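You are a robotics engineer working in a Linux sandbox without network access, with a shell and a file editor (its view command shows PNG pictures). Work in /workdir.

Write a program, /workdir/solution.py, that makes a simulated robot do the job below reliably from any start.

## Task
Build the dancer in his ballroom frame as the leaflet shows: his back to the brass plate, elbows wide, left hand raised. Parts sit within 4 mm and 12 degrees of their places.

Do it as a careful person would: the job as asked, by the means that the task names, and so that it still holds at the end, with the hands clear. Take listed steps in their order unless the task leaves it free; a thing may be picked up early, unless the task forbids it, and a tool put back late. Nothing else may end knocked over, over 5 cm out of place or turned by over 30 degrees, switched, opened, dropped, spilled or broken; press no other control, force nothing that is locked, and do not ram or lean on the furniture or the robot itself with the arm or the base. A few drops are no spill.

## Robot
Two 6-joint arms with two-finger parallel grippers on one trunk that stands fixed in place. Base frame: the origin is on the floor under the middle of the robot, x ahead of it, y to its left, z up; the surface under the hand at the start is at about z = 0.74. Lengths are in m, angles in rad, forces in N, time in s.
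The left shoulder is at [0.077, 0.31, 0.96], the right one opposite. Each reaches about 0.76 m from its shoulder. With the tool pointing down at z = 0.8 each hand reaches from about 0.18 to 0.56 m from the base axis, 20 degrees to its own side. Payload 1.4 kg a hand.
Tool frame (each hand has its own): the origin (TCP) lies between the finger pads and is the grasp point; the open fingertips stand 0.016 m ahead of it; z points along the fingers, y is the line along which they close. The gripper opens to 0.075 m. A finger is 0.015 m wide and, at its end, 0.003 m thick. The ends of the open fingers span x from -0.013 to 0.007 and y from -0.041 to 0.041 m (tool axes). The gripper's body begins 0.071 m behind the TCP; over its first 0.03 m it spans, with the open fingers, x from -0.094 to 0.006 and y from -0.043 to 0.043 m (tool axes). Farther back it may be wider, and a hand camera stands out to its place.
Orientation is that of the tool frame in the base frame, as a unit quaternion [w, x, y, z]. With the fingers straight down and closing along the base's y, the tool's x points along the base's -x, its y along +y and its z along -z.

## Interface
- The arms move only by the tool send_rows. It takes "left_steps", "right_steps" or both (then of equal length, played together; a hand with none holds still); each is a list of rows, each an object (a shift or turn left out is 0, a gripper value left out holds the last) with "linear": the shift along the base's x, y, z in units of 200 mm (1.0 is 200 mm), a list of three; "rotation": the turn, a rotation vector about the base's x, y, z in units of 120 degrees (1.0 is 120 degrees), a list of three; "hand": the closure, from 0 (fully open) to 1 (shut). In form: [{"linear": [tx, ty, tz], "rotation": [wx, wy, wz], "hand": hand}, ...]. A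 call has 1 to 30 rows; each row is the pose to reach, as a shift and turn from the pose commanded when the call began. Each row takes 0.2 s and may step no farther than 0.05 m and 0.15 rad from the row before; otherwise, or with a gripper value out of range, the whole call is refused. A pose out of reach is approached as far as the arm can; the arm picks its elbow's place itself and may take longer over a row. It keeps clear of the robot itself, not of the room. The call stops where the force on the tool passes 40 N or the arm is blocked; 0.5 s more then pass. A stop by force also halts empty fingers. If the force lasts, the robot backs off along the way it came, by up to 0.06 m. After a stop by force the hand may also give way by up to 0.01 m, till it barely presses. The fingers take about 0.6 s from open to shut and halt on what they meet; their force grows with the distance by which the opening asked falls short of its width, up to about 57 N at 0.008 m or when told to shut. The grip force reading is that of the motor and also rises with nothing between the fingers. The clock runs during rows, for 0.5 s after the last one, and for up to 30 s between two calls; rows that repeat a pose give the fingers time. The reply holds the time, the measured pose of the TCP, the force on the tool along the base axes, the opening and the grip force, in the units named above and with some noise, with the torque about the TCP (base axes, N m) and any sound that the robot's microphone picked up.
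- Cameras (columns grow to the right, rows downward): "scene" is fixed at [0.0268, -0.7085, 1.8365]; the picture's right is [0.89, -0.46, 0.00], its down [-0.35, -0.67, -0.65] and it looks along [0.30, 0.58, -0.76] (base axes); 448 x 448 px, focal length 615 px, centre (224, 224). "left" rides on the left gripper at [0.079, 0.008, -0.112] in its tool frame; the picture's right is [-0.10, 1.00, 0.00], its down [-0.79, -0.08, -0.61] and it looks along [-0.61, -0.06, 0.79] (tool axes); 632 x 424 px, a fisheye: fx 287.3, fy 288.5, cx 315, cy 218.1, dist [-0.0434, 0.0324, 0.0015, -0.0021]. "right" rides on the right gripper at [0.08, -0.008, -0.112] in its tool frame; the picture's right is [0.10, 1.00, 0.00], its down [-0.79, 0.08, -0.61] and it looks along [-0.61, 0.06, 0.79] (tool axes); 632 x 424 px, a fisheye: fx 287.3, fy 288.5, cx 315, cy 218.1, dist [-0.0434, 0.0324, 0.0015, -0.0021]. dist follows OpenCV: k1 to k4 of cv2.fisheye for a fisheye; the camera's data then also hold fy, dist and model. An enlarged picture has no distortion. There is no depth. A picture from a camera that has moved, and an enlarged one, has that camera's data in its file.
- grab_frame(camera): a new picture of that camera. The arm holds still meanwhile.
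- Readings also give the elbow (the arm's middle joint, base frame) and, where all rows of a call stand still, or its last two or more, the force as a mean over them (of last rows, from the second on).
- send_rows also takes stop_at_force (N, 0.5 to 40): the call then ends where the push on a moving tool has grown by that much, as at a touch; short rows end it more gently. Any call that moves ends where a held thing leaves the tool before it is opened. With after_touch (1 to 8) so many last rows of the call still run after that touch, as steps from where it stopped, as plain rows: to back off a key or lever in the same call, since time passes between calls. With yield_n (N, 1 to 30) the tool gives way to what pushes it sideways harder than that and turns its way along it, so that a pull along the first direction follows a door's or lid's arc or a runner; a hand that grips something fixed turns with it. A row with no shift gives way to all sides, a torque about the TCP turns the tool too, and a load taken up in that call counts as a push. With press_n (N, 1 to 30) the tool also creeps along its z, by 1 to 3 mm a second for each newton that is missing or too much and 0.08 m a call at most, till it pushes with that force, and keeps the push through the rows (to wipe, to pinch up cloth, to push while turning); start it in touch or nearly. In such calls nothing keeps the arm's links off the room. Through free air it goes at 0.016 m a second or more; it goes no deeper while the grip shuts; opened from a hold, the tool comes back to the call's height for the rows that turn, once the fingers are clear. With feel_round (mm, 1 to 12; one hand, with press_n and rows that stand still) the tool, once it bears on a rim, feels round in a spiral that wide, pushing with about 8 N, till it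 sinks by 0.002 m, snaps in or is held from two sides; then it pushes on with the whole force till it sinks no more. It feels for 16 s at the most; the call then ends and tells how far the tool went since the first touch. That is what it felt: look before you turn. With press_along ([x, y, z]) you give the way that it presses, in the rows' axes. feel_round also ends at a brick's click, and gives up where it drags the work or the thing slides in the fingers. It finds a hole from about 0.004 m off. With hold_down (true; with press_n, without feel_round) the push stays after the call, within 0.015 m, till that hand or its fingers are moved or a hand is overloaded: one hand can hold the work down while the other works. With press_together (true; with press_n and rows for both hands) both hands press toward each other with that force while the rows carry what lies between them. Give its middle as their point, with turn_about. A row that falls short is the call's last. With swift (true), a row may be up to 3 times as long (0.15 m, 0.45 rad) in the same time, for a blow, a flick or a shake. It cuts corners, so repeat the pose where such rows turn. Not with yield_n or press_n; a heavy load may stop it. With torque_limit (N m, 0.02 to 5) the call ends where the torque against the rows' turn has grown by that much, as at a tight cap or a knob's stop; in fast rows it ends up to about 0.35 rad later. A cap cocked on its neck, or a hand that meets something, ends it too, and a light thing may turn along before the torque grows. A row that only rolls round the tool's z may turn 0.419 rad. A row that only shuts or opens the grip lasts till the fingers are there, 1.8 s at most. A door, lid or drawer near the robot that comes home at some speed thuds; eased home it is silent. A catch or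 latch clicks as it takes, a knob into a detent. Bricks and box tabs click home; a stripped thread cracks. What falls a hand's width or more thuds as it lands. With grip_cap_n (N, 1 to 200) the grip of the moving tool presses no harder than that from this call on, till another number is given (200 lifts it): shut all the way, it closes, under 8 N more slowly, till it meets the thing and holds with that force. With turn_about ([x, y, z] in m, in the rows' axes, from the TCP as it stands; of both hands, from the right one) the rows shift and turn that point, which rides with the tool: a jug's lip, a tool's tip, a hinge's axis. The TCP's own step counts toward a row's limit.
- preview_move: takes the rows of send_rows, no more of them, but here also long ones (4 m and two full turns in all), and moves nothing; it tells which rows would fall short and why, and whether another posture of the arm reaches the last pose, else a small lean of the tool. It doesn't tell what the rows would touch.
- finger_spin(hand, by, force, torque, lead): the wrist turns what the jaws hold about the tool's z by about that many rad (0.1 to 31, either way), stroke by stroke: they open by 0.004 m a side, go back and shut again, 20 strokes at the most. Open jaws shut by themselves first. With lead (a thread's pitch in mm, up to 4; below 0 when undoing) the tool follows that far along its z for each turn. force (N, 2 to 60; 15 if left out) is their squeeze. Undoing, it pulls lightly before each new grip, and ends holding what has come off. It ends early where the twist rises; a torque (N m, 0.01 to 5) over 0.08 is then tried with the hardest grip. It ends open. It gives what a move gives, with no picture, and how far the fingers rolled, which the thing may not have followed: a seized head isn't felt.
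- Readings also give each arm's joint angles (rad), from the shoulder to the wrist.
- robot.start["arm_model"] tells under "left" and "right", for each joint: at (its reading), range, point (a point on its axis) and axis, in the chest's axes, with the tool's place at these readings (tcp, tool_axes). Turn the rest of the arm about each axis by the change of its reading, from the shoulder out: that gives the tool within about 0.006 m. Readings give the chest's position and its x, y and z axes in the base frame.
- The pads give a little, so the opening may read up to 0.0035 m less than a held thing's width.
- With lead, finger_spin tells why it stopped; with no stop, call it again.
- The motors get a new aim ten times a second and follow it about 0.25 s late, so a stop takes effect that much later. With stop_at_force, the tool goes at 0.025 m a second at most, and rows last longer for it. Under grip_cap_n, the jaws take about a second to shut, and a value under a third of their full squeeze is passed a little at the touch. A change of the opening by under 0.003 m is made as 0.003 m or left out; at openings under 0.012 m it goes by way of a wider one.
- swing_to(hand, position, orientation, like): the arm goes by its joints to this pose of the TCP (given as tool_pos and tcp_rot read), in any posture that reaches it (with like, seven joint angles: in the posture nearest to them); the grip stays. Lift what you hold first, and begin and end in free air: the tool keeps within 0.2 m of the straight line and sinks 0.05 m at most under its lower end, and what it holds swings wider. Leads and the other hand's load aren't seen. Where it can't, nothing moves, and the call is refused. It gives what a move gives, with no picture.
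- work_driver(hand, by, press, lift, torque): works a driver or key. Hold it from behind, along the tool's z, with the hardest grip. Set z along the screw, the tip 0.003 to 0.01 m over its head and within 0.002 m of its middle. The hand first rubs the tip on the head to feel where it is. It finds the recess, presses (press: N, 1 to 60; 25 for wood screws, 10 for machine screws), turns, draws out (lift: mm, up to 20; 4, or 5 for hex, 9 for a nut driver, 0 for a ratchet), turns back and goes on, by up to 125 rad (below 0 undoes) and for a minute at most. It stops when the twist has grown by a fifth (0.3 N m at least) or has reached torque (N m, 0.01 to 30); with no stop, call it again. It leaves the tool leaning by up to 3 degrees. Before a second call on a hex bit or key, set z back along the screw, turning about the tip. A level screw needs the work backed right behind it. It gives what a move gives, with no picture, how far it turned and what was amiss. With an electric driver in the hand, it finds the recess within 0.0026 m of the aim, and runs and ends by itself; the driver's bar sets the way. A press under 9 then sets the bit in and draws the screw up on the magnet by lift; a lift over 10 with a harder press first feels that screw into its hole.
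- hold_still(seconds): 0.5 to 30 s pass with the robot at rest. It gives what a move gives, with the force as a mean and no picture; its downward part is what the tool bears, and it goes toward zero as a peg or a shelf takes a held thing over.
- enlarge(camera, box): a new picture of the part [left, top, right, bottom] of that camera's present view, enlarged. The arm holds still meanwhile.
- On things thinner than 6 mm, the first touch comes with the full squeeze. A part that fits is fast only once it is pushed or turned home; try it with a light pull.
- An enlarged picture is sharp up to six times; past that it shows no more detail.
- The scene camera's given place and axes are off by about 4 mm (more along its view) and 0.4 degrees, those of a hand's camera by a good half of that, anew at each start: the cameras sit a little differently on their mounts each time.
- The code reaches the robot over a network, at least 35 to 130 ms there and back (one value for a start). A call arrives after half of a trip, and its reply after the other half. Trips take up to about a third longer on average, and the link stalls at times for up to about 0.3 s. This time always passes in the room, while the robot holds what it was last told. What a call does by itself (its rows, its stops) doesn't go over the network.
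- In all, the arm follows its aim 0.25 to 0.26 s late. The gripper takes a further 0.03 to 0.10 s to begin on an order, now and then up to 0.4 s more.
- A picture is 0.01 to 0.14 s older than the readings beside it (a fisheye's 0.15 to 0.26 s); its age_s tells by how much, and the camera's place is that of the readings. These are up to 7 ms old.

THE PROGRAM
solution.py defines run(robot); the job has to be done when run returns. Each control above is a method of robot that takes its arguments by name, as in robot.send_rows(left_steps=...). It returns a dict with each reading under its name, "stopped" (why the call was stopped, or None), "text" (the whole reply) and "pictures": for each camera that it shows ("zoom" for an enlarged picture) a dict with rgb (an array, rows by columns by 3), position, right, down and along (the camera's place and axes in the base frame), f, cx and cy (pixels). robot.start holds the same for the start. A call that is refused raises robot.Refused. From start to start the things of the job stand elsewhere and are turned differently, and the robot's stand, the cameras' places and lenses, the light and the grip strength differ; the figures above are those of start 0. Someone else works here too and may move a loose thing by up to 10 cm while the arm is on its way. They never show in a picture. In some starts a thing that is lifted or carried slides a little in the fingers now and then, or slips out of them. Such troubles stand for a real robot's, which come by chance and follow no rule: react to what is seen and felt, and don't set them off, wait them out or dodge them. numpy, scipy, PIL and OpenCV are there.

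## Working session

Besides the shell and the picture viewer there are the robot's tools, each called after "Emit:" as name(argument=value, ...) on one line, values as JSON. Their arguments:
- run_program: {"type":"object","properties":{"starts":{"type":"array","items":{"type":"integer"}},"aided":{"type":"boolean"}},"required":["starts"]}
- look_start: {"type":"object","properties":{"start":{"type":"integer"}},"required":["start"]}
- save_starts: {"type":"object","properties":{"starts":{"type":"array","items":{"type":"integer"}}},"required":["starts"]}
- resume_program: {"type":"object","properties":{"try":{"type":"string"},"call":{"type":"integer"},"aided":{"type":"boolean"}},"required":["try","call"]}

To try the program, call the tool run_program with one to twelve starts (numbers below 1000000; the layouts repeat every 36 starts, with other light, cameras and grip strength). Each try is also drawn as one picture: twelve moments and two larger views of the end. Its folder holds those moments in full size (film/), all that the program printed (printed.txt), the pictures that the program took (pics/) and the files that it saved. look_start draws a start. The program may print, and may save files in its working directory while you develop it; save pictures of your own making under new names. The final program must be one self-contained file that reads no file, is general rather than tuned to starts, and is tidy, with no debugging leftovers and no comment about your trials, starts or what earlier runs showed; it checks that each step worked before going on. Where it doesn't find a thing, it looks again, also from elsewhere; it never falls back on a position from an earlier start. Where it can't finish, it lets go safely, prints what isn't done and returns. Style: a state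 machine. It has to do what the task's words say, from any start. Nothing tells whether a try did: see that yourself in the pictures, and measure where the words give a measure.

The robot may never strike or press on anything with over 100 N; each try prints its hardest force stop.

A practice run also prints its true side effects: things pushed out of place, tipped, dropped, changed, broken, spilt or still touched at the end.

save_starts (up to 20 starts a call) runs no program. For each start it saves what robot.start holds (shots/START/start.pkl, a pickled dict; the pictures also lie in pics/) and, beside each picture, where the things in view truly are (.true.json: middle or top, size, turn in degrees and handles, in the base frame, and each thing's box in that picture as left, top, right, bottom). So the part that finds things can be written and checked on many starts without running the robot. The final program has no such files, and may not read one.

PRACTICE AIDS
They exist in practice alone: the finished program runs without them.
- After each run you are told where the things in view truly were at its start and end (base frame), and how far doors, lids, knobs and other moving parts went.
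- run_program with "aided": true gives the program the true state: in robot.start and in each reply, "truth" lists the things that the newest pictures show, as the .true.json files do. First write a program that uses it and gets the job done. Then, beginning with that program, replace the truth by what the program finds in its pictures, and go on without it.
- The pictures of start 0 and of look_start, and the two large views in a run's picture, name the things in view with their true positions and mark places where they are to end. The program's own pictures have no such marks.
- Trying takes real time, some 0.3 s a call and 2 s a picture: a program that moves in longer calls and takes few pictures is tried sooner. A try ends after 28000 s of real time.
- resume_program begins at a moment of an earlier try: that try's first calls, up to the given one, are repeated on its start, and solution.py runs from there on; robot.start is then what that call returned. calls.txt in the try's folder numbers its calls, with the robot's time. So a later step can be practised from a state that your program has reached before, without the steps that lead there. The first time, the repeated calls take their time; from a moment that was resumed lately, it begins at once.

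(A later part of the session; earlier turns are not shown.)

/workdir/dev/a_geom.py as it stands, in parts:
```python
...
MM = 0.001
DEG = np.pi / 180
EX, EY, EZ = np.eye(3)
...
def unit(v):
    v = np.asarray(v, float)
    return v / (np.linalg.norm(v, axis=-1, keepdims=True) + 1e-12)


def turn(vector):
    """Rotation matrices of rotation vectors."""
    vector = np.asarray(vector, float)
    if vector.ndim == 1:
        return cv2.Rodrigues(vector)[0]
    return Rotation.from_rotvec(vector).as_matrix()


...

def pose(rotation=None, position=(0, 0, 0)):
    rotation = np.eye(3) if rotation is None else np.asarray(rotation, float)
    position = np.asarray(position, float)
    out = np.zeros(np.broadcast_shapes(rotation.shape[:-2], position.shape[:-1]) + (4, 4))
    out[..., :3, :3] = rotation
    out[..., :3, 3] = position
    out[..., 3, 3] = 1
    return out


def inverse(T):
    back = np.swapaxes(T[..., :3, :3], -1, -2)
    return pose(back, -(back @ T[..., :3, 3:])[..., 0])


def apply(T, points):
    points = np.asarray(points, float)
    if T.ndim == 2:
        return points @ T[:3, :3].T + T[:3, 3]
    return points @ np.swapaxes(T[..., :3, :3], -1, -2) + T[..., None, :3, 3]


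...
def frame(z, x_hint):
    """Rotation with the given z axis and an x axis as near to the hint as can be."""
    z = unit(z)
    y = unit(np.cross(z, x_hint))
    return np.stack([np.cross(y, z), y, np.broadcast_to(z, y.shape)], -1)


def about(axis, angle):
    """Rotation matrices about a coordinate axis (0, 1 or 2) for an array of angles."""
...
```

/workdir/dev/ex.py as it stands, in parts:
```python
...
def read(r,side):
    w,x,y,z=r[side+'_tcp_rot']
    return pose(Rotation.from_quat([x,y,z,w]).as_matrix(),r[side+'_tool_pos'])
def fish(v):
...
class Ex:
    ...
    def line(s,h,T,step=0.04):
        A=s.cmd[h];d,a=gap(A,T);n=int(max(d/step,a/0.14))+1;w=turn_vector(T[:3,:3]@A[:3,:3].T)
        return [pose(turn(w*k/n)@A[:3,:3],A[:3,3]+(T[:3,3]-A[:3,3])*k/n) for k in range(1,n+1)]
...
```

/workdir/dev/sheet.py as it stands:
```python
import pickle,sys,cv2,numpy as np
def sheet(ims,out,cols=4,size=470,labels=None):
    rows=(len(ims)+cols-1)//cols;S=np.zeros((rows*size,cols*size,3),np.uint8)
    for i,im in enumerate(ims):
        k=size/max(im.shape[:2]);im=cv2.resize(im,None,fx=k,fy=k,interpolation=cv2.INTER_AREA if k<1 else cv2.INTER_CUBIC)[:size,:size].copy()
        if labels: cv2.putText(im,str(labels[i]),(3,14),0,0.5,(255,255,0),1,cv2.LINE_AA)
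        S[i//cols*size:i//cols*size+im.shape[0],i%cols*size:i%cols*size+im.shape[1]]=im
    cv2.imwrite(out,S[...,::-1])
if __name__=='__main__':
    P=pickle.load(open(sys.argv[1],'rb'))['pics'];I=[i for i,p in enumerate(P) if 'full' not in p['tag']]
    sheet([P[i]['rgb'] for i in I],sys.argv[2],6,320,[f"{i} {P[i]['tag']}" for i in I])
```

View /tmp/a.png

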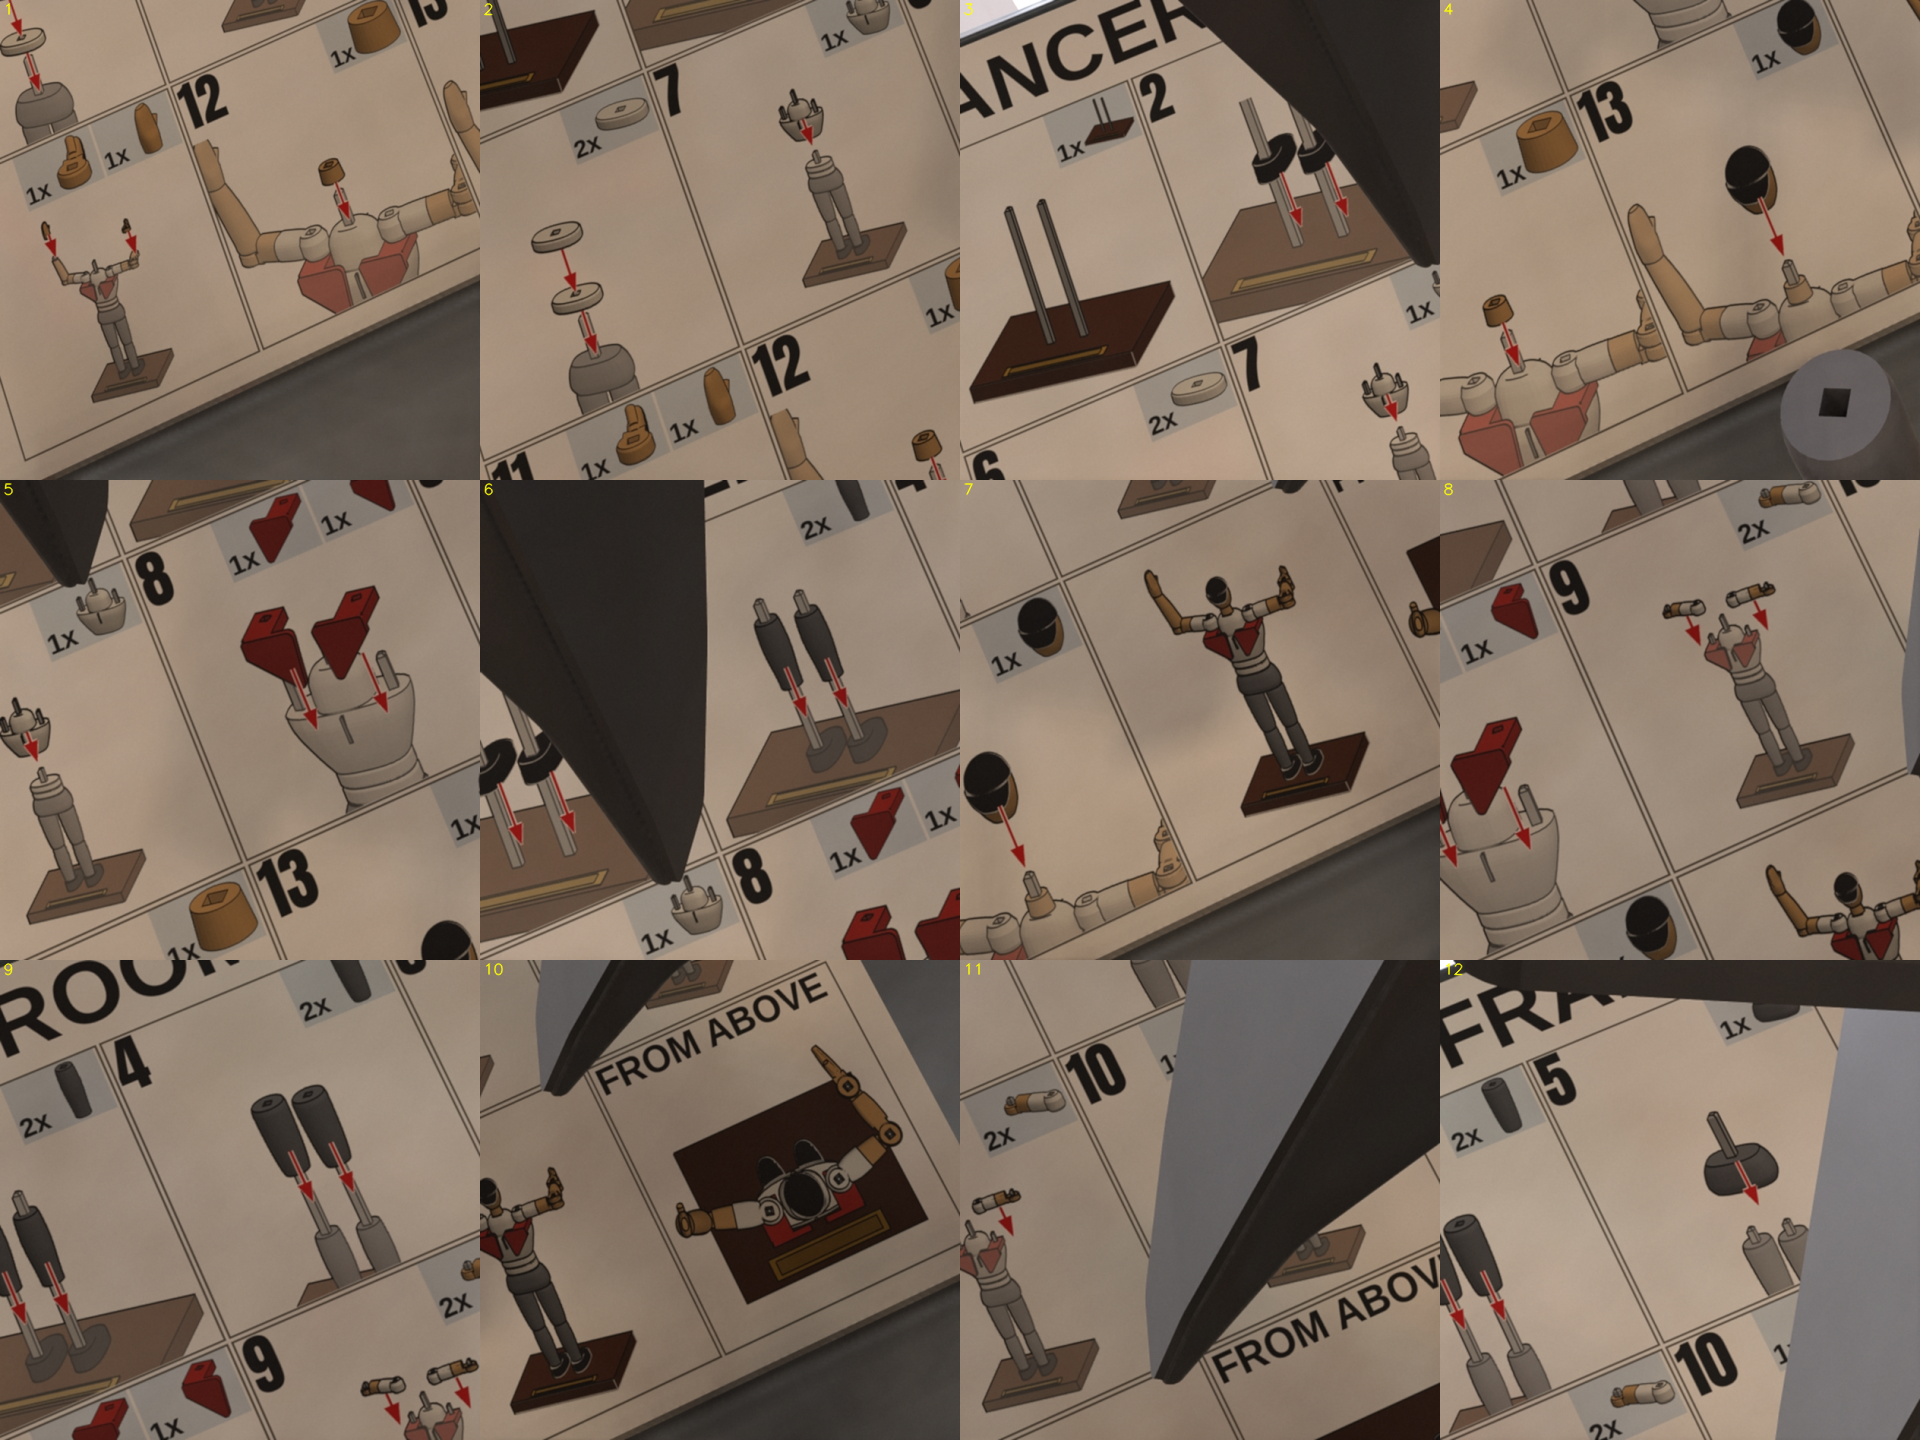

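View /tmp/b.png

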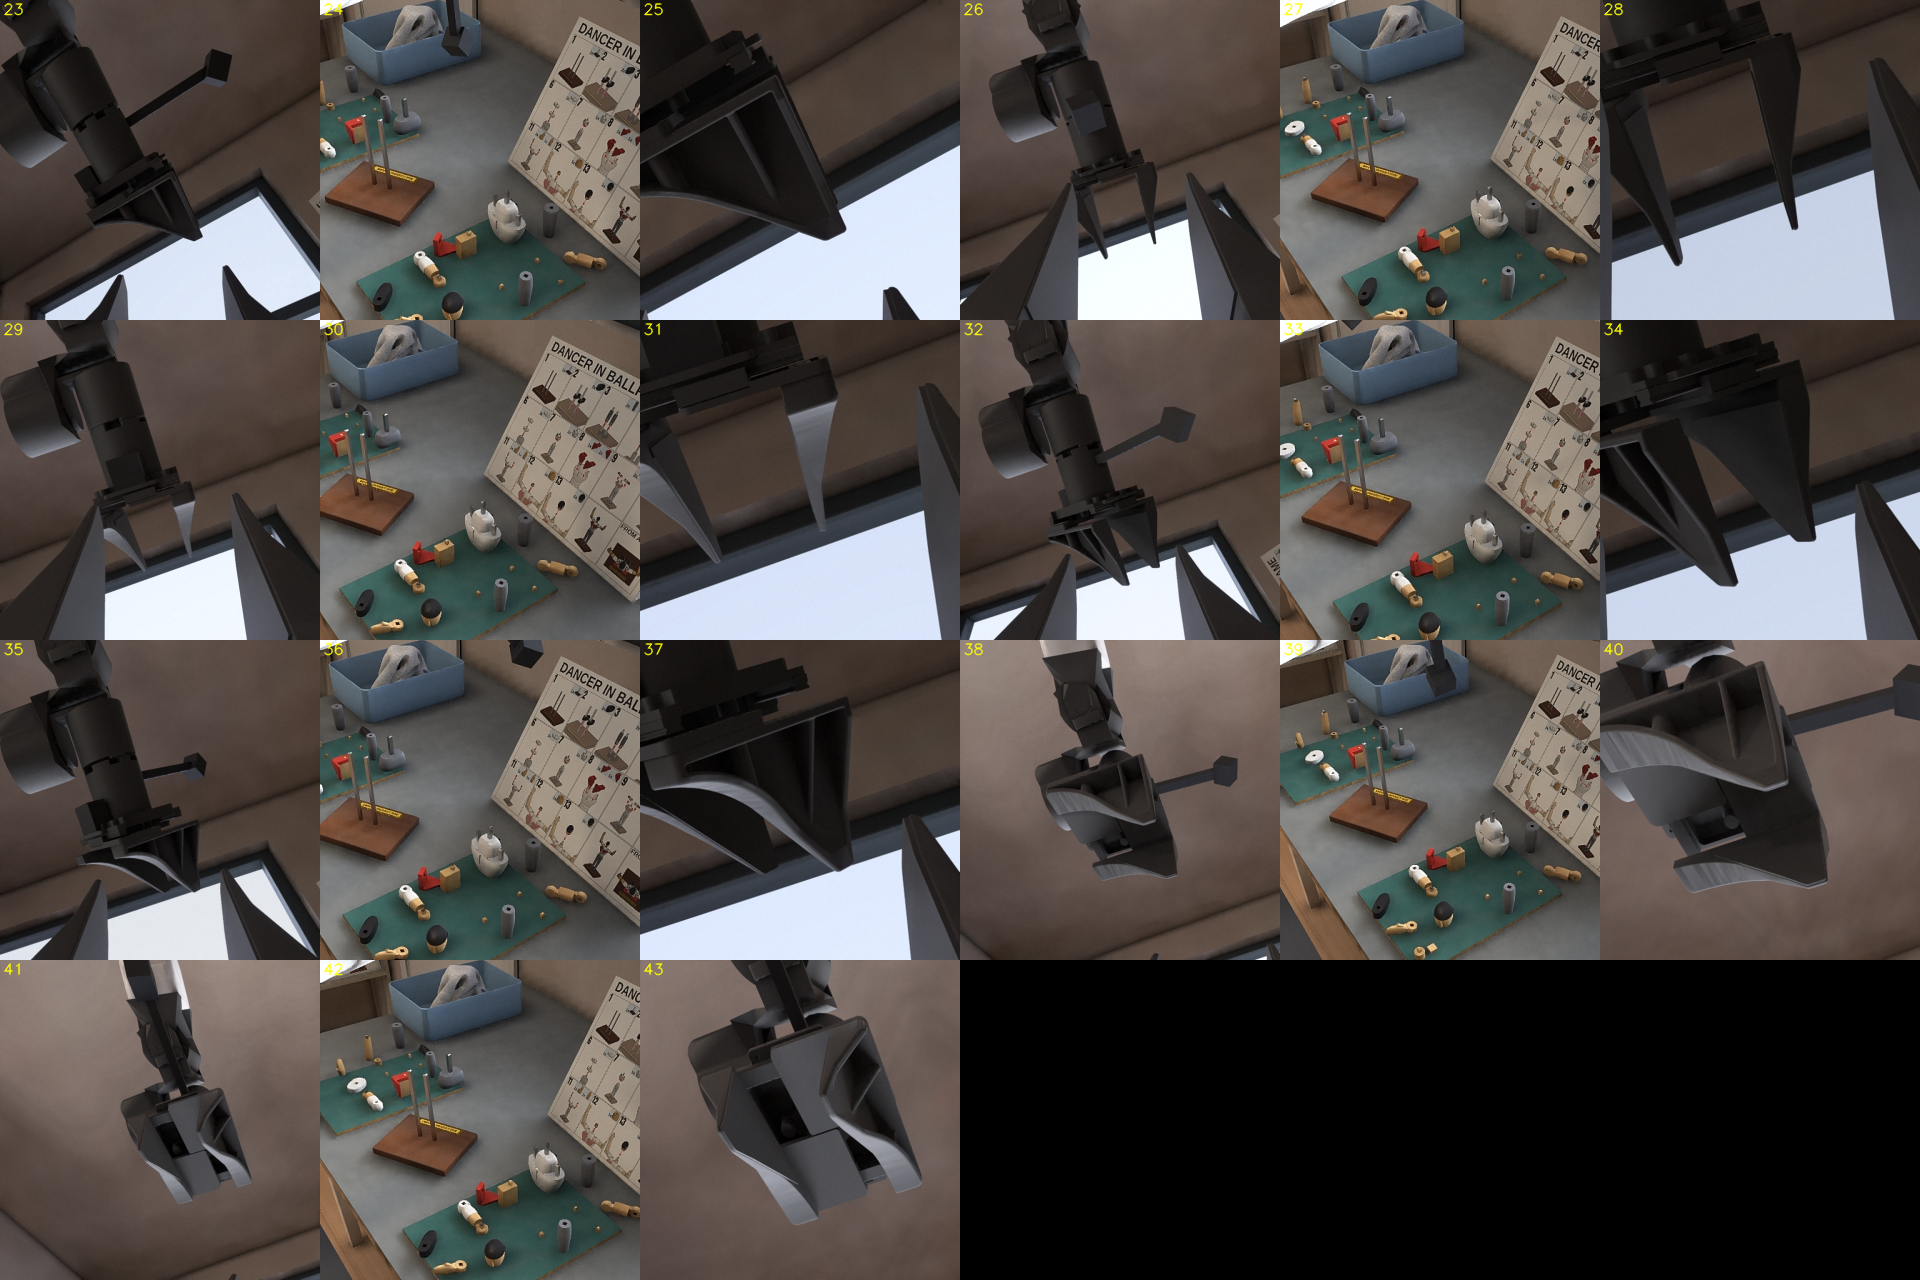

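```bash
cd /workdir
cat > dev/b_shape.py <<'EOF'
from a_geom import *


# ---------------------------------------------------------------- solid shapes

GREY, BLACK, WHITE, WOOD, RED, GREEN, BROWN, STEEL, BRASS, PAPER, BLUE = range(11)
OUTLINE, CREASE, HOLE, PRINT = range(4)


class Piece:
    """A convex body whose skin is stretched over rings of points (mm)."""

    def __init__(self, rings, colour, seen=True):
        rings = np.asarray(rings, float) * MM
        middles = rings.mean(1)
        if np.cross(rings[0, 0] - middles[0], rings[0, 1] - middles[0]) @ (middles[-1] - middles[0]) < 0:
            rings = rings[:, ::-1]
        self.rings, self.colour, self.seen = rings, colour, seen
        after = np.roll(rings, -1, 1)
        walls = unit(np.cross(after[1:] - rings[:-1], rings[1:] - after[:-1]) * 1e6)
        caps = unit(np.cross(rings - middles[:, None], after - middles[:, None]).sum(1) * 1e6)
        faces = np.concatenate([np.broadcast_to(-caps[0], walls[:1].shape), walls,
                                np.broadcast_to(caps[-1], walls[:1].shape)])
        self.edges = np.concatenate([np.stack([rings, after, faces[:-1], faces[1:]], 2),
                                     np.stack([rings[:-1], rings[1:], np.roll(walls, 1, 1), walls], 2)]).reshape(-1, 4, 3)
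        self.points = rings.reshape(-1, 3)
        planes = ConvexHull(self.points).equations
        self.planes = planes[np.unique(np.round(planes * [30, 30, 30, 3000]), axis=0, return_index=True)[1]]
        self.middle = (self.points.min(0) + self.points.max(0)) / 2
        self.radius = np.linalg.norm(self.points - self.middle, axis=1).max()

    def depth(self, points):
        """How far points lie outside the piece (negative inside)."""
        return (points @ self.planes[:, :3].T + self.planes[:, 3]).max(-1)

    def hides(self, points, eye):
        """Whether the piece lies between each point and the eye."""
        room = -(points @ self.planes[:, :3].T + self.planes[:, 3] + 0.35 * MM)
        rate = (eye - points) @ self.planes[:, :3].T
        with np.errstate(divide='ignore', invalid='ignore'):
            t = room / rate
        return np.where(rate < 0, t, 0).max(1).clip(0) < np.where(rate >= 0, t, 1).min(1).clip(max=1)

    def skin(self, spacing):
        """Points spread over the surface, with their normals."""
        rings = np.concatenate([self.rings[:1] * 0 + self.rings[0].mean(0), self.rings,
                                self.rings[:1] * 0 + self.rings[-1].mean(0)])
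        after = np.roll(rings, -1, 1)
        corners = np.stack([rings[:-1], after[:-1], after[1:], rings[1:]], 2).reshape(-1, 4, 3)
        triangles = np.concatenate([corners[:, :3], corners[:, [0, 2, 3]]])
        normals = np.cross(triangles[:, 1] - triangles[:, 0], triangles[:, 2] - triangles[:, 0])
        area = np.cumsum(np.linalg.norm(normals, axis=1) / 2)
        count = int(area[-1] / spacing ** 2) + 4
        k = np.arange(count) + 0.5
        pick = np.searchsorted(area, k / count * area[-1])
        u, v = np.sqrt(k * 0.7548777 % 1), k * 0.5698403 % 1
        weights = np.stack([1 - u, u * (1 - v), u * v], 1)
        return np.einsum('ni,nij->nj', weights, triangles[pick]), unit(normals[pick] * 1e9)


class Mark:
    """A closed line (mm) on a flat face: the rim of a hole, or the border of a print."""

    def __init__(self, corners, normal, kind=HOLE, colour=BLACK):
        corners = np.asarray(corners, float) * MM
        after = np.roll(corners, -1, 0)
        outward = np.cross(after - corners, normal)
        outward = unit(outward * np.sign(np.sum(outward * (corners - corners.mean(0)), 1))[:, None])
        self.edges = np.stack([corners, after, outward, np.broadcast_to(normal, corners.shape)], 1)
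        self.kind, self.colour = kind, colour


class Shape:
    """A rigid thing made of pieces and marks."""

    def __init__(self, *items):
        self.pieces = [item for item in items if isinstance(item, Piece)]
        drawn = [item for item in items if isinstance(item, Mark) or item.seen]
        self.edges = np.concatenate([item.edges for item in drawn])
        self.colours = np.concatenate([np.full(len(item.edges), item.colour) for item in drawn])
        self.kinds = np.concatenate([np.full(len(item.edges), getattr(item, 'kind', OUTLINE)) for item in drawn])
        self.sharp = np.sum(self.edges[:, 2] * self.edges[:, 3], 1) < np.cos(50 * DEG)
        self.points = np.concatenate([piece.points for piece in self.pieces])
        self.hull = self.points[ConvexHull(self.points).vertices]
        self.middle = (self.points.min(0) + self.points.max(0)) / 2
        self.radius = np.linalg.norm(self.points - self.middle, axis=1).max()
        self.balls = np.array([[*piece.middle, piece.radius] for piece in self.pieces])
        self.skins = {}

    def depth(self, points):
        return np.min([piece.depth(points) for piece in self.pieces], 0)

    def hides(self, points, eye):
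        rays = unit(points - eye)
        to_balls = self.balls[:, :3] - eye
        along = rays @ to_balls.T
        near = (np.sum(to_balls ** 2, 1) - along ** 2 < self.balls[:, 3] ** 2) \
            & (along - self.balls[:, 3] < np.linalg.norm(points - eye, axis=1)[:, None])
        hidden = np.zeros(len(points), bool)
        for k in np.flatnonzero(near.any(0)):
            test = near[:, k] & ~hidden
            if test.any():
                hidden[test] = self.pieces[k].hides(points[test], eye)
        return hidden

    def skin(self, spacing):
        """Points, normals and colours of the outer surface."""
        if spacing not in self.skins:
            found = [(*piece.skin(spacing), piece.colour) for piece in self.pieces]
            points, normals = (np.concatenate([f[i] for f in found]) for i in (0, 1))
            colours = np.concatenate([np.full(len(f[0]), f[2]) for f in found])
            outer = self.depth(points + normals * 0.6 * MM) > 0
            self.skins[spacing] = points[outer], normals[outer], colours[outer]
        return self.skins[spacing]

    def lines(self, eye, spacing):
        """The edges that show from the eye: edge numbers, shares along them, and kinds."""
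        a, b, first, second = self.edges.transpose(1, 0, 2)
        view = unit(eye - (a + b) / 2)
        f, s = np.sum(first * view, 1), np.sum(second * view, 1)
        body = self.kinds == OUTLINE
        outline = body & (f * s < 0)
        chosen = np.flatnonzero(outline | (body & self.sharp & (f > 0.1) & (s > 0.1)) | (~body & (s > 0.25)))
        lengths = np.linalg.norm(np.cross(b[chosen] - a[chosen], view[chosen]), axis=1) \
            * np.where(self.kinds[chosen] == HOLE, 2, 1)
        ends = np.cumsum(lengths)
        at = np.arange(spacing / 2, ends[-1] if len(ends) else 0, spacing)
        k = np.searchsorted(ends, at)
        index = chosen[k]
        kinds = np.where(body[index] & ~outline[index], CREASE, self.kinds[index])
        return index, 1 - (ends[k] - at) / lengths[k], kinds

    def contour(self, eye, spacing):
        """Visible edge points with their tangents, outward directions across the view, kinds and colours."""
        index, share, kinds = self.lines(eye, spacing)
        a, b, first, second = self.edges[index].transpose(1, 0, 2)
        points = a + (b - a) * share[:, None]
        view = unit(points - eye)
        across = unit(np.cross(view, b - a) * 1e3)
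        outward = np.where((kinds <= CREASE)[:, None], first + second, first)
        across *= np.where(np.sum(across * outward, 1) < 0, -1, 1)[:, None]
        keep = ~self.hides(points + across * (kinds == OUTLINE)[:, None] * 0.4 * MM, eye)
        found = dict(points=points, along=np.cross(across, view), across=across, kinds=kinds,
                     colours=self.colours[index], index=index, share=share)
        return {name: values[keep] for name, values in found.items()}


def oval(a, b, power=2.0, count=24):
    t = np.arange(count) * 2 * np.pi / count
    c, s = np.cos(t), np.sin(t)
    return np.stack([a * np.sign(c) * np.abs(c) ** (2 / power), b * np.sign(s) * np.abs(s) ** (2 / power)], 1)


def square(a, b=None, angle=0):
    corners = np.array([[1, 1], [-1, 1], [-1, -1], [1, -1]]) * [a, a if b is None else b]
    return corners @ about(2, angle * DEG)[:2, :2].T


def ring(outline, level, at=(0, 0), axis=2):
    """An outline set across a coordinate axis."""
    return np.insert(np.asarray(outline, float) + at, axis, level, axis=1)


def loft(colour, sections, power=2.0, at=(0, 0), axis=2, count=24):
    """A body with oval sections (level, half width, half depth[, shift, shift])."""
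    return Piece([ring(oval(s[1], s[2], power, count) + (s[3:5] if len(s) > 3 else 0), s[0], at, axis)
                  for s in sections], colour)


def lathe(colour, sections, at=(0, 0), axis=2, count=24):
    return loft(colour, [(level, radius, radius) for level, radius in sections], 2.0, at, axis, count)


def block(colour, x, y, z, seen=True):
    outline = square((x[1] - x[0]) / 2, (y[1] - y[0]) / 2) + [np.mean(x), np.mean(y)]
    return Piece([ring(outline, level) for level in z], colour, seen)


def peg(at, low, high, angle=0, half=3.0, colour=STEEL, tip=(1.3, 2.6)):
    return Piece([ring(square(h, angle=angle), level, at)
                  for level, h in ((low, half), (high - tip[1], half), (high, half - tip[0]))], colour)


def hole(at, level, facing, angle=0, half=3.25):
    return Mark(ring(square(half, angle=angle), level, at), facing * EZ)


def stick(colour, start, end, radii, count=12):
    axes = frame(np.subtract(end, start), [0.3, 0.5, 0.1])
    return Piece([ring(oval(r, r, 2, count), 0) @ axes.T + p for p, r in zip((start, end), radii)], colour)
EOF
cat > dev/c_vision.py <<'EOF'
from b_shape import *


# ---------------------------------------------------------------- pictures

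class Picture:
    """One camera picture. Its chain of nodes gives the camera's pose in the room."""

    def __init__(self, data, chain=None):
        self.rgb = np.ascontiguousarray(data['rgb'])
        self.focal = np.array([data['f'], data.get('fy', data['f'])])
        self.centre = np.array([data['cx'], data['cy']]) - 0.5
        self.fisheye = np.array(data['dist']) if data.get('model') == 'fisheye' else None
        axes = np.array([data['right'], data['down'], data['along']]).T
        self.read = pose(Rotation.from_matrix(axes).as_matrix(), data['position'])
        self.chain = chain or [Node(self.read)]
        self.blockers = []
        self.levels = {}

    @property
    def pose(self):
        return chained(self.chain)

    def pixels(self, points):
        """Pixels of points given in the camera's axes."""
        flat, depth = points[..., :2], points[..., 2:]
        if self.fisheye is None:
            return flat / np.maximum(depth, 1e-4) * self.focal + self.centre
        radius = np.linalg.norm(flat, axis=-1, keepdims=True) + 1e-9
        angle = np.minimum(np.arctan2(radius, depth), 1.5)
        k, sq = self.fisheye, angle ** 2
        return flat / radius * angle * (1 + sq * (k[0] + sq * (k[1] + sq * (k[2] + sq * k[3])))) * self.focal + self.centre

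    def project(self, points):
        return self.pixels(apply(inverse(self.pose), points))

    def contains(self, pixels, border=2):
        height, width = self.rgb.shape[:2]
        inside = (pixels > border).all(-1) & (pixels[..., 0] < width - 1 - border) & (pixels[..., 1] < height - 1 - border)
        if self.fisheye is not None:
            inside &= np.linalg.norm(pixels - self.centre, axis=-1) < 300
        return inside

    def scale(self, points):
        """Pixels per metre at points given in the camera's axes."""
        return self.focal[0] / (points[..., 2].clip(0.02) if self.fisheye is None else np.linalg.norm(points, axis=-1))

    def level(self, n):
        """Log brightness and two log colour ratios, at the n-th halving of the picture."""
        if n not in self.levels:
            if n == 0:
                logs = np.log(cv2.GaussianBlur(self.rgb.astype(np.float32), (0, 0), 0.7) + 10)
                mix = np.array([[1 / 3, 1 / 3, 1 / 3], [1, -1, 0], [0, -1, 1]], np.float32)
                self.levels[0] = cv2.transform(logs, mix)
            else:
                self.levels[n] = cv2.pyrDown(self.level(n - 1))
        return self.levels[n]

    def sample(self, pixels, n=0):
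        grid = (pixels.reshape(pixels.shape[0], -1, 2) / 2 ** n).astype(np.float32)
        values = cv2.remap(self.level(n), grid, None, cv2.INTER_LINEAR, borderMode=cv2.BORDER_REPLICATE)
        return values.reshape(pixels.shape[:-1] + (3,))

    def hidden(self, points, things):
        """Which points are covered by the hands or by the things (shape and pose)."""
        eye = self.pose[:3, 3]
        rays = unit(points - eye)
        hidden = np.zeros(len(points), bool)
        for shape, T in things + [(shape, chained(chain)) for shape, chain in self.blockers]:
            to_middle = apply(T, shape.middle) - eye
            test = ~hidden & (to_middle @ to_middle - (rays @ to_middle).clip(0) ** 2 < shape.radius ** 2)
            if test.any():
                back = inverse(T)
                hidden[test] = shape.hides(apply(back, points[test]), apply(back, eye))
        return hidden


# The two log colour ratios of each paint, and how widely light and camera scatter them.
TINTS = np.array([[0, 0.02, .16, .2], [0.02, 0, .17, .2], [0.03, -0.03, .15, .22], [0.25, -0.45, .14, .22],
                  [1.0, -0.08, .33, .25], [-0.42, -0.03, .2, .22], [0.4, -0.18, .2, .2], [0.05, 0, .5, .5],
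                  [0.2, -0.8, .2, .4], [0.07, -0.08, .15, .2], [-0.25, 0.2, .2, .2]], np.float32)


def looks_like(values, colours):
    """How well sampled values match the paints, from 0 to 1."""
    tint = TINTS[colours]
    away = ((values[..., 1:] - tint[..., :2]) / tint[..., 2:]) ** 2
    return 1 / (1 + (away.sum(-1) / 2) ** 2)


# ---------------------------------------------------------------- fitting shapes to pictures

class Node:
    """A pose. With a spread (m and rad, own axes, or a covariance) a fit may move it from where it is expected."""

    def __init__(self, T, spread=None):
        self.T = T.copy()
        self.expect(spread)

    def expect(self, spread, T=None):
        self.prior = (self.T if T is None else T).copy()
        self.weight = None
        if spread is not None:
            spread = np.asarray(spread, float)
            self.weight = np.linalg.inv(spread) if spread.ndim == 2 else np.diag(np.repeat(spread, 6 // len(spread)) ** -2.)
        return self

    def offset(self):
        return twist(inverse(self.prior) @ self.T)


def twist(T):
    return np.concatenate([T[:3, 3], cv2.Rodrigues(T[:3, :3])[0][:, 0]])


def untwist(vector):
    return pose(turn(vector[3:]), vector[:3])


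def chained(chain):
    T = chain[0].T
    for node in chain[1:]:
        T = T @ node.T
    return T


class Trace:
    """The edges that a picture shows near the contour of one shape."""
    STEPS = 14

    def __init__(self, picture, shape, chain, others, reach, count):
        self.picture, self.shape, self.chain = picture, shape, chain
        T = chained(chain)
        seen = inverse(picture.pose) @ T
        found = shape.contour(inverse(seen)[:3, 3], max(0.6 * MM, 8 * shape.radius / count))
        points = apply(seen, found['points'])
        keep = picture.contains(picture.pixels(points), 4) & (points[:, 2] > 0.02)
        if keep.any():
            clear = found['points'][keep] + found['across'][keep] * 0.5 * MM
            keep[keep] = ~picture.hidden(apply(T, clear), others)
        self.found = found = {name: values[keep] for name, values in found.items()}
        self.count = int(keep.sum())
        if self.count:
            self.search(points[keep], found['along'] @ seen[:3, :3].T, found['across'] @ seen[:3, :3].T, reach)

    def search(self, points, along, across, reach):
        """Keeps the three best edges across each contour point, as planes through the camera."""
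        picture, kinds = self.picture, self.found['kinds']
        scale = picture.scale(points)
        self.pixel = 1 / np.median(scale)
        self.step = step = max(reach / (self.STEPS - 3), 0.7 * self.pixel)
        level = int(np.clip(np.log2(step / self.pixel) + 0.3, 0, 4))
        base = picture.pixels(points)
        per_across = picture.pixels(points + across * step) - base
        per_along = picture.pixels(points + along * max(step, 1.5 * self.pixel)) - base
        grid = base[:, None, None] + np.arange(-self.STEPS, self.STEPS + 1)[:, None, None] * per_across[:, None, None] \
            + np.arange(-2, 3)[:, None] * per_along[:, None, None] * 0.8
        samples = picture.sample(grid, level)
        values = samples.mean(2)
        slope = (values[:, 2:] - values[:, :-2]) * [1, 1.3, 1.3]
        strength = np.linalg.norm(slope, axis=-1)
        left, middle, right = strength[:, :-2], strength[:, 1:-1], strength[:, 2:]
        sharp = (middle - 0.6 * ndimage.minimum_filter1d(middle, 7, axis=1)).clip(0)
        floor = 0.02 + 1.5 * np.percentile(strength, 35)
        worth = sharp ** 2 / (sharp ** 2 + floor ** 2) * (1 + sharp.clip(max=1)) * (middle >= left) * (middle > right)
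        inner = looks_like(values[:, :-4], self.found['colours'][:, None])
        brighter = slope[:, 1:-1, 0] > 0
        worth *= np.where((kinds == HOLE)[:, None], 0.15 + 0.85 * brighter, 0.15 + 0.85 * inner)
        worth *= picture.contains(grid[:, 2:-2, 2])
        best = np.argsort(-worth, 1)[:, :3]
        left, middle, right, self.worth = (np.take_along_axis(v, best, 1) for v in (left, middle, right, worth))
        fine = ((left - right) / np.minimum(2 * (left - 2 * middle + right), -1e-9)).clip(-0.5, 0.5)
        offsets = (best - self.STEPS + 2 + fine) * step
        self.planes = unit(np.cross(points[:, None] + across[:, None] * offsets[..., None], along[:, None]))
        self.planes *= np.sign(np.sum(self.planes * across[:, None], -1))[..., None]

    def match(self, width):
        """Contour points in the room, the normals of their edges' planes, their misses, and their weights."""
        camera = self.picture.pose
        points = apply(chained(self.chain), self.found['points'])
        planes = self.planes @ camera[:3, :3].T
        misses = np.einsum('nkj,nj->nk', planes, points - camera[:3, 3])
        chance = self.worth * np.exp(-0.5 * (misses / width) ** 2)
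        weights = chance / (chance.sum(1, keepdims=True) + 0.12)
        total = weights.sum(1) + 1e-9
        return points, np.einsum('nk,nkj->nj', weights, planes) / total[:, None], (weights * misses).sum(1) / total, total

    def support(self):
        """For each contour point, how surely an edge lies right on it."""
        if not self.count:
            return np.zeros(0)
        return self.match(0.3 * MM + 0.6 * self.pixel)[3]


def lever_rows(chain, points, normals):
    """How each free node of a chain moves the points along the normals."""
    T = np.eye(4)
    for node in chain:
        T = T @ node.T
        if node.weight is not None:
            yield node, np.hstack([normals @ T[:3, :3], np.cross(points - T[:3, 3], normals) @ T[:3, :3]])


class Fit:
    """Moves the free nodes until the shapes' contours lie on the pictures' edges.

    views: for each picture, the things (shape, chain) to fit and the things that only hide them.
    """

    def __init__(self, views, reaches, count=160):
        chains = [chain for picture, things, _ in views for chain in [picture.chain] + [c for _, c in things]]
        self.nodes = list({id(node): node for chain in chains for node in chain if node.weight is not None}.values())
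        self.slot = {id(node): slice(6 * k, 6 * k + 6) for k, node in enumerate(self.nodes)}
        for reach in reaches:
            self.traces = []
            for picture, things, blockers in views:
                placed = [(shape, chained(chain)) for shape, chain in list(things) + list(blockers)]
                self.traces += [Trace(picture, shape, chain, placed[:k] + placed[k + 1:], reach, count)
                                for k, (shape, chain) in enumerate(things)]
            for share in (0.6, 0.45, 0.33, 0.25):
                self.step(reach * share)

    def equations(self, width):
        size = 6 * len(self.nodes)
        H, g = np.zeros((size, size)), np.zeros(size)
        for node in self.nodes:
            s = self.slot[id(node)]
            H[s, s] += node.weight
            g[s] += node.weight @ node.offset()
        for trace in self.traces:
            if trace.count:
                spread = max(width, 0.8 * trace.step)
                points, normals, misses, weights = trace.match(spread)
                J = np.zeros((trace.count, size))
                for sign, chain in ((1, trace.chain), (-1, trace.picture.chain)):
                    for node, rows in lever_rows(chain, points, normals):
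                        J[:, self.slot[id(node)]] += sign * rows
                weights = weights / ((0.4 * MM) ** 2 + spread ** 2)
                H += J.T @ (J * weights[:, None])
                g += J.T @ (weights * misses)
        return H, g

    def step(self, width):
        if self.nodes:
            self.H, g = self.equations(width)
            change = -np.linalg.solve(self.H, g)
            for node in self.nodes:
                node.T = node.T @ untwist(change[self.slot[id(node)]])

    def covariance(self, node):
        s = self.slot[id(node)]
        return np.linalg.inv(self.H)[s, s]

    def support(self, node=None):
        """The share of the contour (of the thing that ends in this node) that lies on edges, and its point count."""
        found = [t.support() for t in self.traces if node is None or t.chain[-1] is node]
        found = np.concatenate(found) if found else []
        return (float(np.mean(found)) if len(found) else 0.0), len(found)
EOF
cat > dev/viz.py <<'EOF'
from c_vision import *
from sheet import sheet
import pickle,json
np.set_printoptions(precision=2,suppress=True,linewidth=170)
def draw(pic,things,blockers=(),zoom=1,count=260,crop=None,gain=None,tint=None):
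    im=pic.rgb.astype(np.float32);im=(im*(gain or min(3,125/np.median(im.mean(2))))).clip(0,255).astype(np.uint8)
    off=np.zeros(2)
    if crop is not None:
        uv=pic.project(crop);c=(uv.min(0)+uv.max(0))/2;w=(uv.max(0)-uv.min(0)).max()*.62;off=c-w;zoom=640/(2*w)
        im=cv2.warpAffine(im,np.array([[zoom,0,-off[0]*zoom],[0,zoom,-off[1]*zoom]]),(640,640),flags=cv2.INTER_CUBIC)
    elif zoom!=1:
        im=cv2.warpAffine(im,np.array([[zoom,0,0],[0,zoom,0.]]),(int(im.shape[1]*zoom),int(im.shape[0]*zoom)),flags=cv2.INTER_CUBIC)
    im=np.ascontiguousarray(im)
    placed=[(s,chained(c)) for s,c in list(things)+list(blockers)]
    for k,(s,c) in enumerate(things):
        t=Trace(pic,s,c,placed[:k]+placed[k+1:],0.001,count)
        if t.count:
            for u,w in zip((pic.project(apply(chained(c),t.found['points']))-off)*zoom,t.support()):
                cv2.circle(im,(int(u[0]*16),int(u[1]*16)),20,tint or ((0,255,255) if w>0.4 else (255,0,255)),-1,cv2.LINE_AA,4)
    return im
def truth(S):
    out={}
    for c in ('scene','left','right'):
        for t in json.load(open(f'/workdir/shots/{S}/pics/000_{c}.true.json'))['things']: out[(t['name'],tuple(t['centre']))]=t
    return list(out.values())
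def plane_view(pic,T,size,px=900,grid=5):
    """the plane z=0 of pose T, resampled with a mm grid"""
    w,h=(size,size) if np.isscalar(size) else size;k=px/w
    x,y=np.meshgrid((np.arange(px)-px/2)/k,-(np.arange(int(h*k))-int(h*k)/2)/k)
    uv=pic.project(apply(T,np.stack([x,y,0*x],-1)*MM)).astype(np.float32)
    im=cv2.remap(pic.rgb,uv,None,cv2.INTER_CUBIC).astype(np.float32);im=(255*(im/np.percentile(im,99.5)).clip(0,1)**.75).astype(np.uint8)
    for gx in np.arange(-(w//2//grid)*grid,w/2,grid):
        for gy in np.arange(-(h//2//grid)*grid,h/2,grid):
            big=gx%(2*grid)==0 and gy%(2*grid)==0
            cv2.circle(im,(int(px/2+gx*k),int(h*k/2-gy*k)),3 if gx==0==gy else 2 if big else 1,(255,255,0) if big else (0,255,255),-1)
    return im
EOF
cd dev; cat > t1.py <<'EOF'
from viz import *
P=pickle.load(open('../runs/005_start11/data.pkl','rb'))['pics']
def plinth(p):
    h,rx,ry=p[:3]
    return Shape(Piece([ring(square(80-i,62.5-i),z) for z,i in((0,1),(1,0),(h-1.5,0),(h,1.5))],BROWN),peg((-rx,ry),h,164),peg((rx,ry),h,164),Mark(ring(square(p[3],p[4]),h+.5,(0,p[5])),EZ,PRINT,BRASS))
s=plinth([14,16,-12,48,8,-48]);T=pose(about(2,-156*DEG),[.477,.169,.74]);ims=[]
for i in (0,4,7):
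    pic=Picture(P[i]);n=Node(T,[.01,.06]);f=Fit([(pic,[(s,[n])],[])],[.03,.02,.01,.005,.003]);print(n.offset()*1000,f.support())
    ims.append(draw(pic,[(s,[n])]))
    if i==0: ims.append(plane_view(pic,n.T@pose(position=[0,0,.014]),200,640,10))
sheet(ims,'/tmp/a.png',2,640)
EOF
time python3 t1.py
```

```text
[  9.28   7.35 -11.86 112.5  -95.13  42.37] (0.7179075040192667, 163)
[  3.84  -5.98 -16.17   4.23 -26.18  55.82] (0.7502430407482448, 168)
[ -1.6   11.17  12.32  49.53 -57.98  48.88] (0.8752595709051614, 193)
real	0m1.428s
user	0m0.894s
sys	0m0.343s
```

View /tmp/a.png

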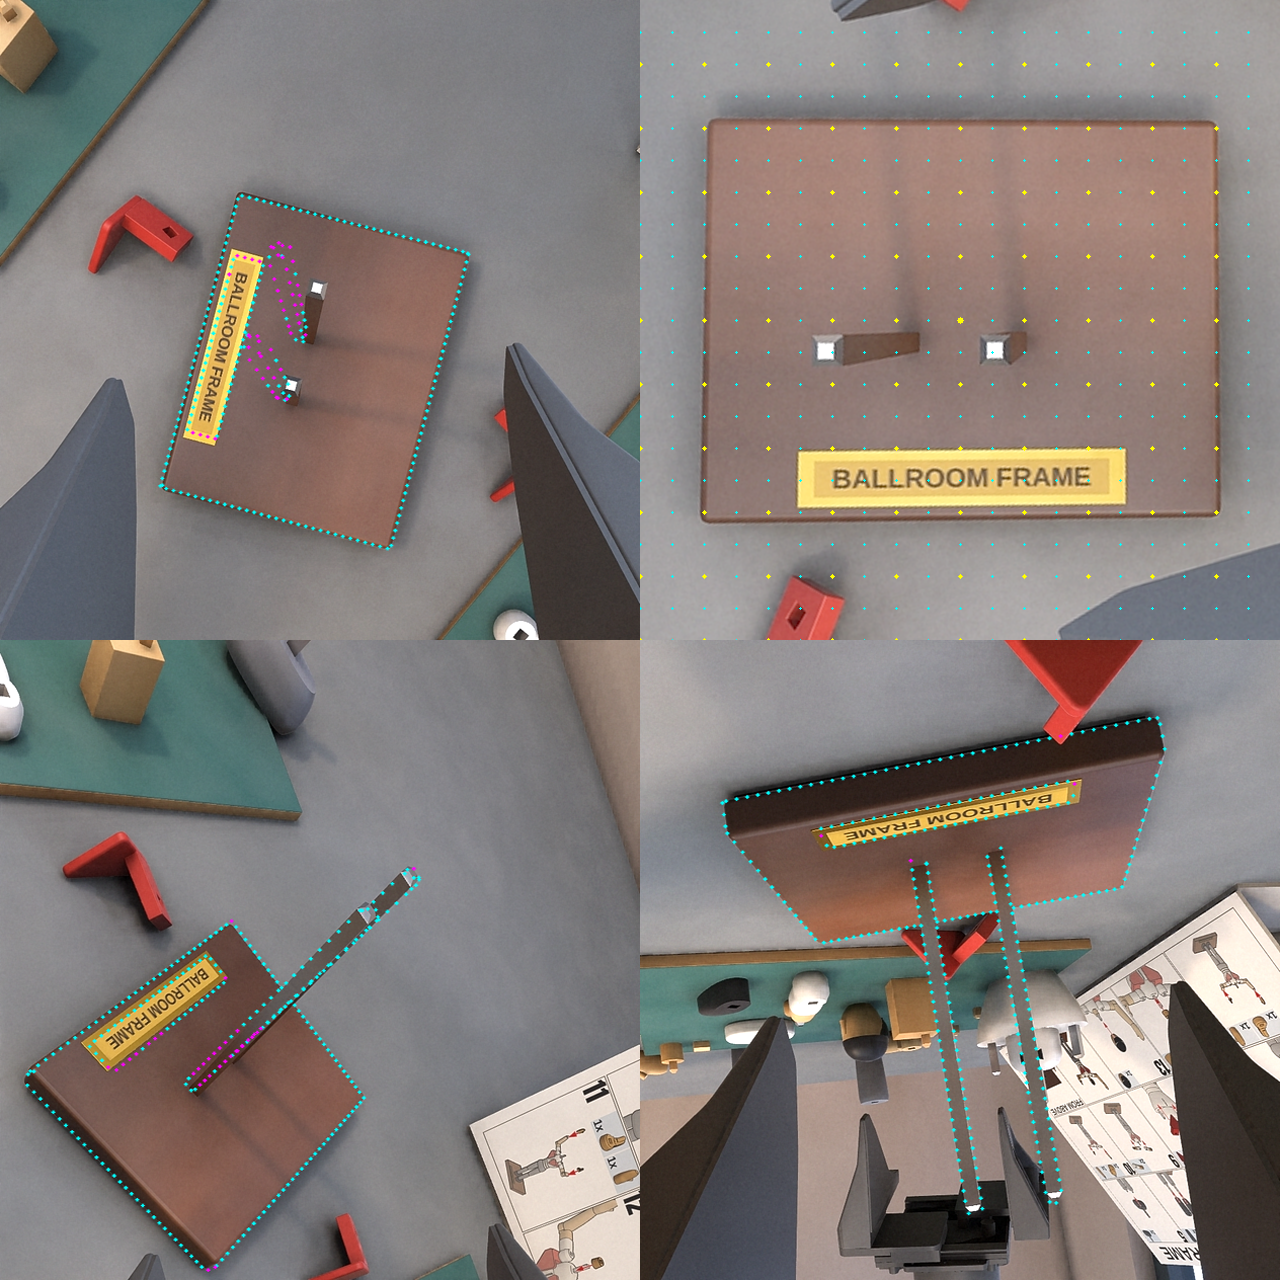

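```bash
cd /workdir/dev; cat > sfit.py <<'EOF'
"""fit shape parameters (dev only)"""
from viz import *
def sfit(make,p0,obs,reaches,sig=None,fixed=(),count=300,size=None):
    """make(dict)->Shape or dict of shapes; obs: list of (pic, chain, blockers[,key])"""
    p=dict(p0);names=[k for k in p if k not in fixed];sig=sig or {}
    get=lambda s,o:s[o[3]] if isinstance(s,dict) else s
    for reach in reaches:
        s=make(p);ds=[]
        for k in names:
            q=dict(p);q[k]+=0.02;ds.append(make(q))
        f=Fit([(o[0],[(get(s,o),o[1])],o[2]) for o in obs],[reach],count)
        D=[];base=[]
        for t,o in zip(f.traces,obs):
            def pts(sh):
                e=get(sh,o).edges[t.found['index']];return e[:,0]+(e[:,1]-e[:,0])*t.found['share'][:,None]
            base.append(t.found['points'].copy());D.append(np.stack([(pts(d)-pts(s))/0.02 for d in ds],-1))
        dp=np.zeros(len(names));n=6*len(f.nodes)
        for share in (.5,.4,.3,.25,.25):
            H0,g0=f.equations(reach*share);H=np.zeros((n+len(names),)*2);g=np.zeros(len(H));H[:n,:n]=H0;g[:n]=g0
            for t,d in zip(f.traces,D):
                if not t.count: continue
                sp=max(reach*share,.8*t.step);pt,nr,ms,w=t.match(sp);J=np.zeros((t.count,n))
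                for sign,ch in((1,t.chain),(-1,t.picture.chain)):
                    for node,rows in lever_rows(ch,pt,nr): J[:,f.slot[id(node)]]+=sign*rows
                w=w/((.4*MM)**2+sp**2);Jp=np.einsum('nj,njk->nk',nr@chained(t.chain)[:3,:3],d)
                H[:n,n:]+=J.T@(Jp*w[:,None]);H[n:,n:]+=Jp.T@(Jp*w[:,None]);g[n:]+=Jp.T@(w*ms)
            H[n:,:n]=H[:n,n:].T
            W=np.array([sig.get(k,1.5)**-2. for k in names]);H[n:,n:]+=np.diag(W);g[n:]+=W*(np.array([p[k]-p0[k] for k in names])+dp)
            if size is not None:
                ext=lambda sh:np.ptp(sh.points,axis=0)/MM
                Js=np.stack([(ext(d)-ext(s))/.02 for d in ds],1);r=ext(s)+Js@dp-size;w=np.where(np.isnan(r),0,1/.25**2);r=np.nan_to_num(r)
                H[n:,n:]+=Js.T@(Js*w[:,None]);g[n:]+=Js.T@(w*r)
            x=-np.linalg.solve(H,g);dp+=x[n:]
            for node in f.nodes: node.T=node.T@untwist(x[f.slot[id(node)]])
            for t,b,d in zip(f.traces,base,D): t.found['points']=b+d@dp
        for k,v in zip(names,dp): p[k]+=v
    sd=np.sqrt(np.diag(np.linalg.inv(H))[n:])
    print(' '.join(f'{k}={p[k]:.2f}({e:.1f})' for k,e in zip(names,sd)))
    print('support',[round(float(t.support().mean()),2) if t.count else None for t in f.traces])
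    return p
RUNS={}
def pics(run):
    if run not in RUNS: RUNS[run]=pickle.load(open(f'/workdir/runs/{run}/data.pkl','rb'))['pics']
    return RUNS[run]
def tool(d,side):
    w,x,y,z=d[side+'_tcp_rot'];return pose(Rotation.from_quat([x,y,z,w]).as_matrix(),d[side+'_tool_pos'])
def multistart(pic,s,T,spread,tries=25,reaches=(.02,.01,.005,.003,.002),blockers=(),seed=0):
    rng=np.random.default_rng(seed);best=(-1,None)
    for k in range(tries):
        n=Node(T,spread);n.T=T@untwist(rng.normal(size=6)*np.repeat(spread,6//len(spread))*(k>0))
        f=Fit([(pic,[(s,[n])],blockers)],reaches[(k%2):],120);sc=f.support()[0]-0.01*n.offset()@n.weight@n.offset()
        if sc>best[0]: best=(sc,n)
    return best[1]
EOF
cat > t1.py <<'EOF'
from sfit import *
def plinth(p):
    h,rx,ry,e=p['h'],p['rx'],p['ry'],p['e']
    return Shape(Piece([ring(square(80-i,62.5-i),z) for z,i in((0,e),(e*.3,e*.3),(e,0),(h-e,0),(h-.3*e,.3*e),(h,e))],BROWN),*[peg((x,ry),h,p['top'],half=p['half'],tip=(p['t0'],p['t1'])) for x in(-rx,rx)],Mark(ring(square(p['bx'],p['by']),p['bz'],(0,p['b0'])),EZ,PRINT,BRASS))
p=dict(h=14,rx=16,ry=-8,e=2,top=164,half=3,t0=1.3,t1=2.6,bx=51,by=9,b0=-48.5,bz=14.5)
obs=[]
for run,S in(('005_start11',11),('005_start0',0)):
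    t=truth(S)[0];T=pose(about(2,t['yaw']*DEG),[*t['centre'][:2],.74]);P=pics(run)
    for i in (0,4,7):
        pic=Picture(P[i]);n=multistart(pic,plinth(p),T,[.01,.05]);obs.append((pic,[n],[]));n.expect([.05,.2],T)
p=sfit(plinth,p,obs,[.005,.003,.002,.002,.0015,.0015])
sheet([draw(o[0],[(plinth(p),o[1])]) for o in obs],'/tmp/a.png',3,560)
for o in obs: print(o[1][0].offset()*1000)
EOF
time python3 t1.py
```

```text
h=14.89(0.5) rx=16.65(0.0) ry=-7.51(0.1) e=1.80(0.4) top=162.57(0.3) half=2.95(0.0) t0=1.24(0.1) t1=2.79(0.5) bx=50.46(0.1) by=8.75(0.0) b0=-49.25(0.1) bz=15.46(0.2)
support [0.91, 0.9, 0.9, 0.89, 0.89, 0.89]
[  9.68   7.21 -11.02  42.   -40.15  44.09]
[  4.58  -6.32 -15.94  36.42 -39.57  48.76]
[ -1.58  12.04  11.47  45.81 -57.22  49.05]
[  8.63  10.22   5.63  36.64 -10.61   5.63]
[-5.64  6.22 -0.49 18.13 25.82 10.67]
[ 14.7    9.84  11.16  31.19 -36.27  15.9 ]
real	0m3.993s
user	0m3.799s
sys	0m0.261s
```

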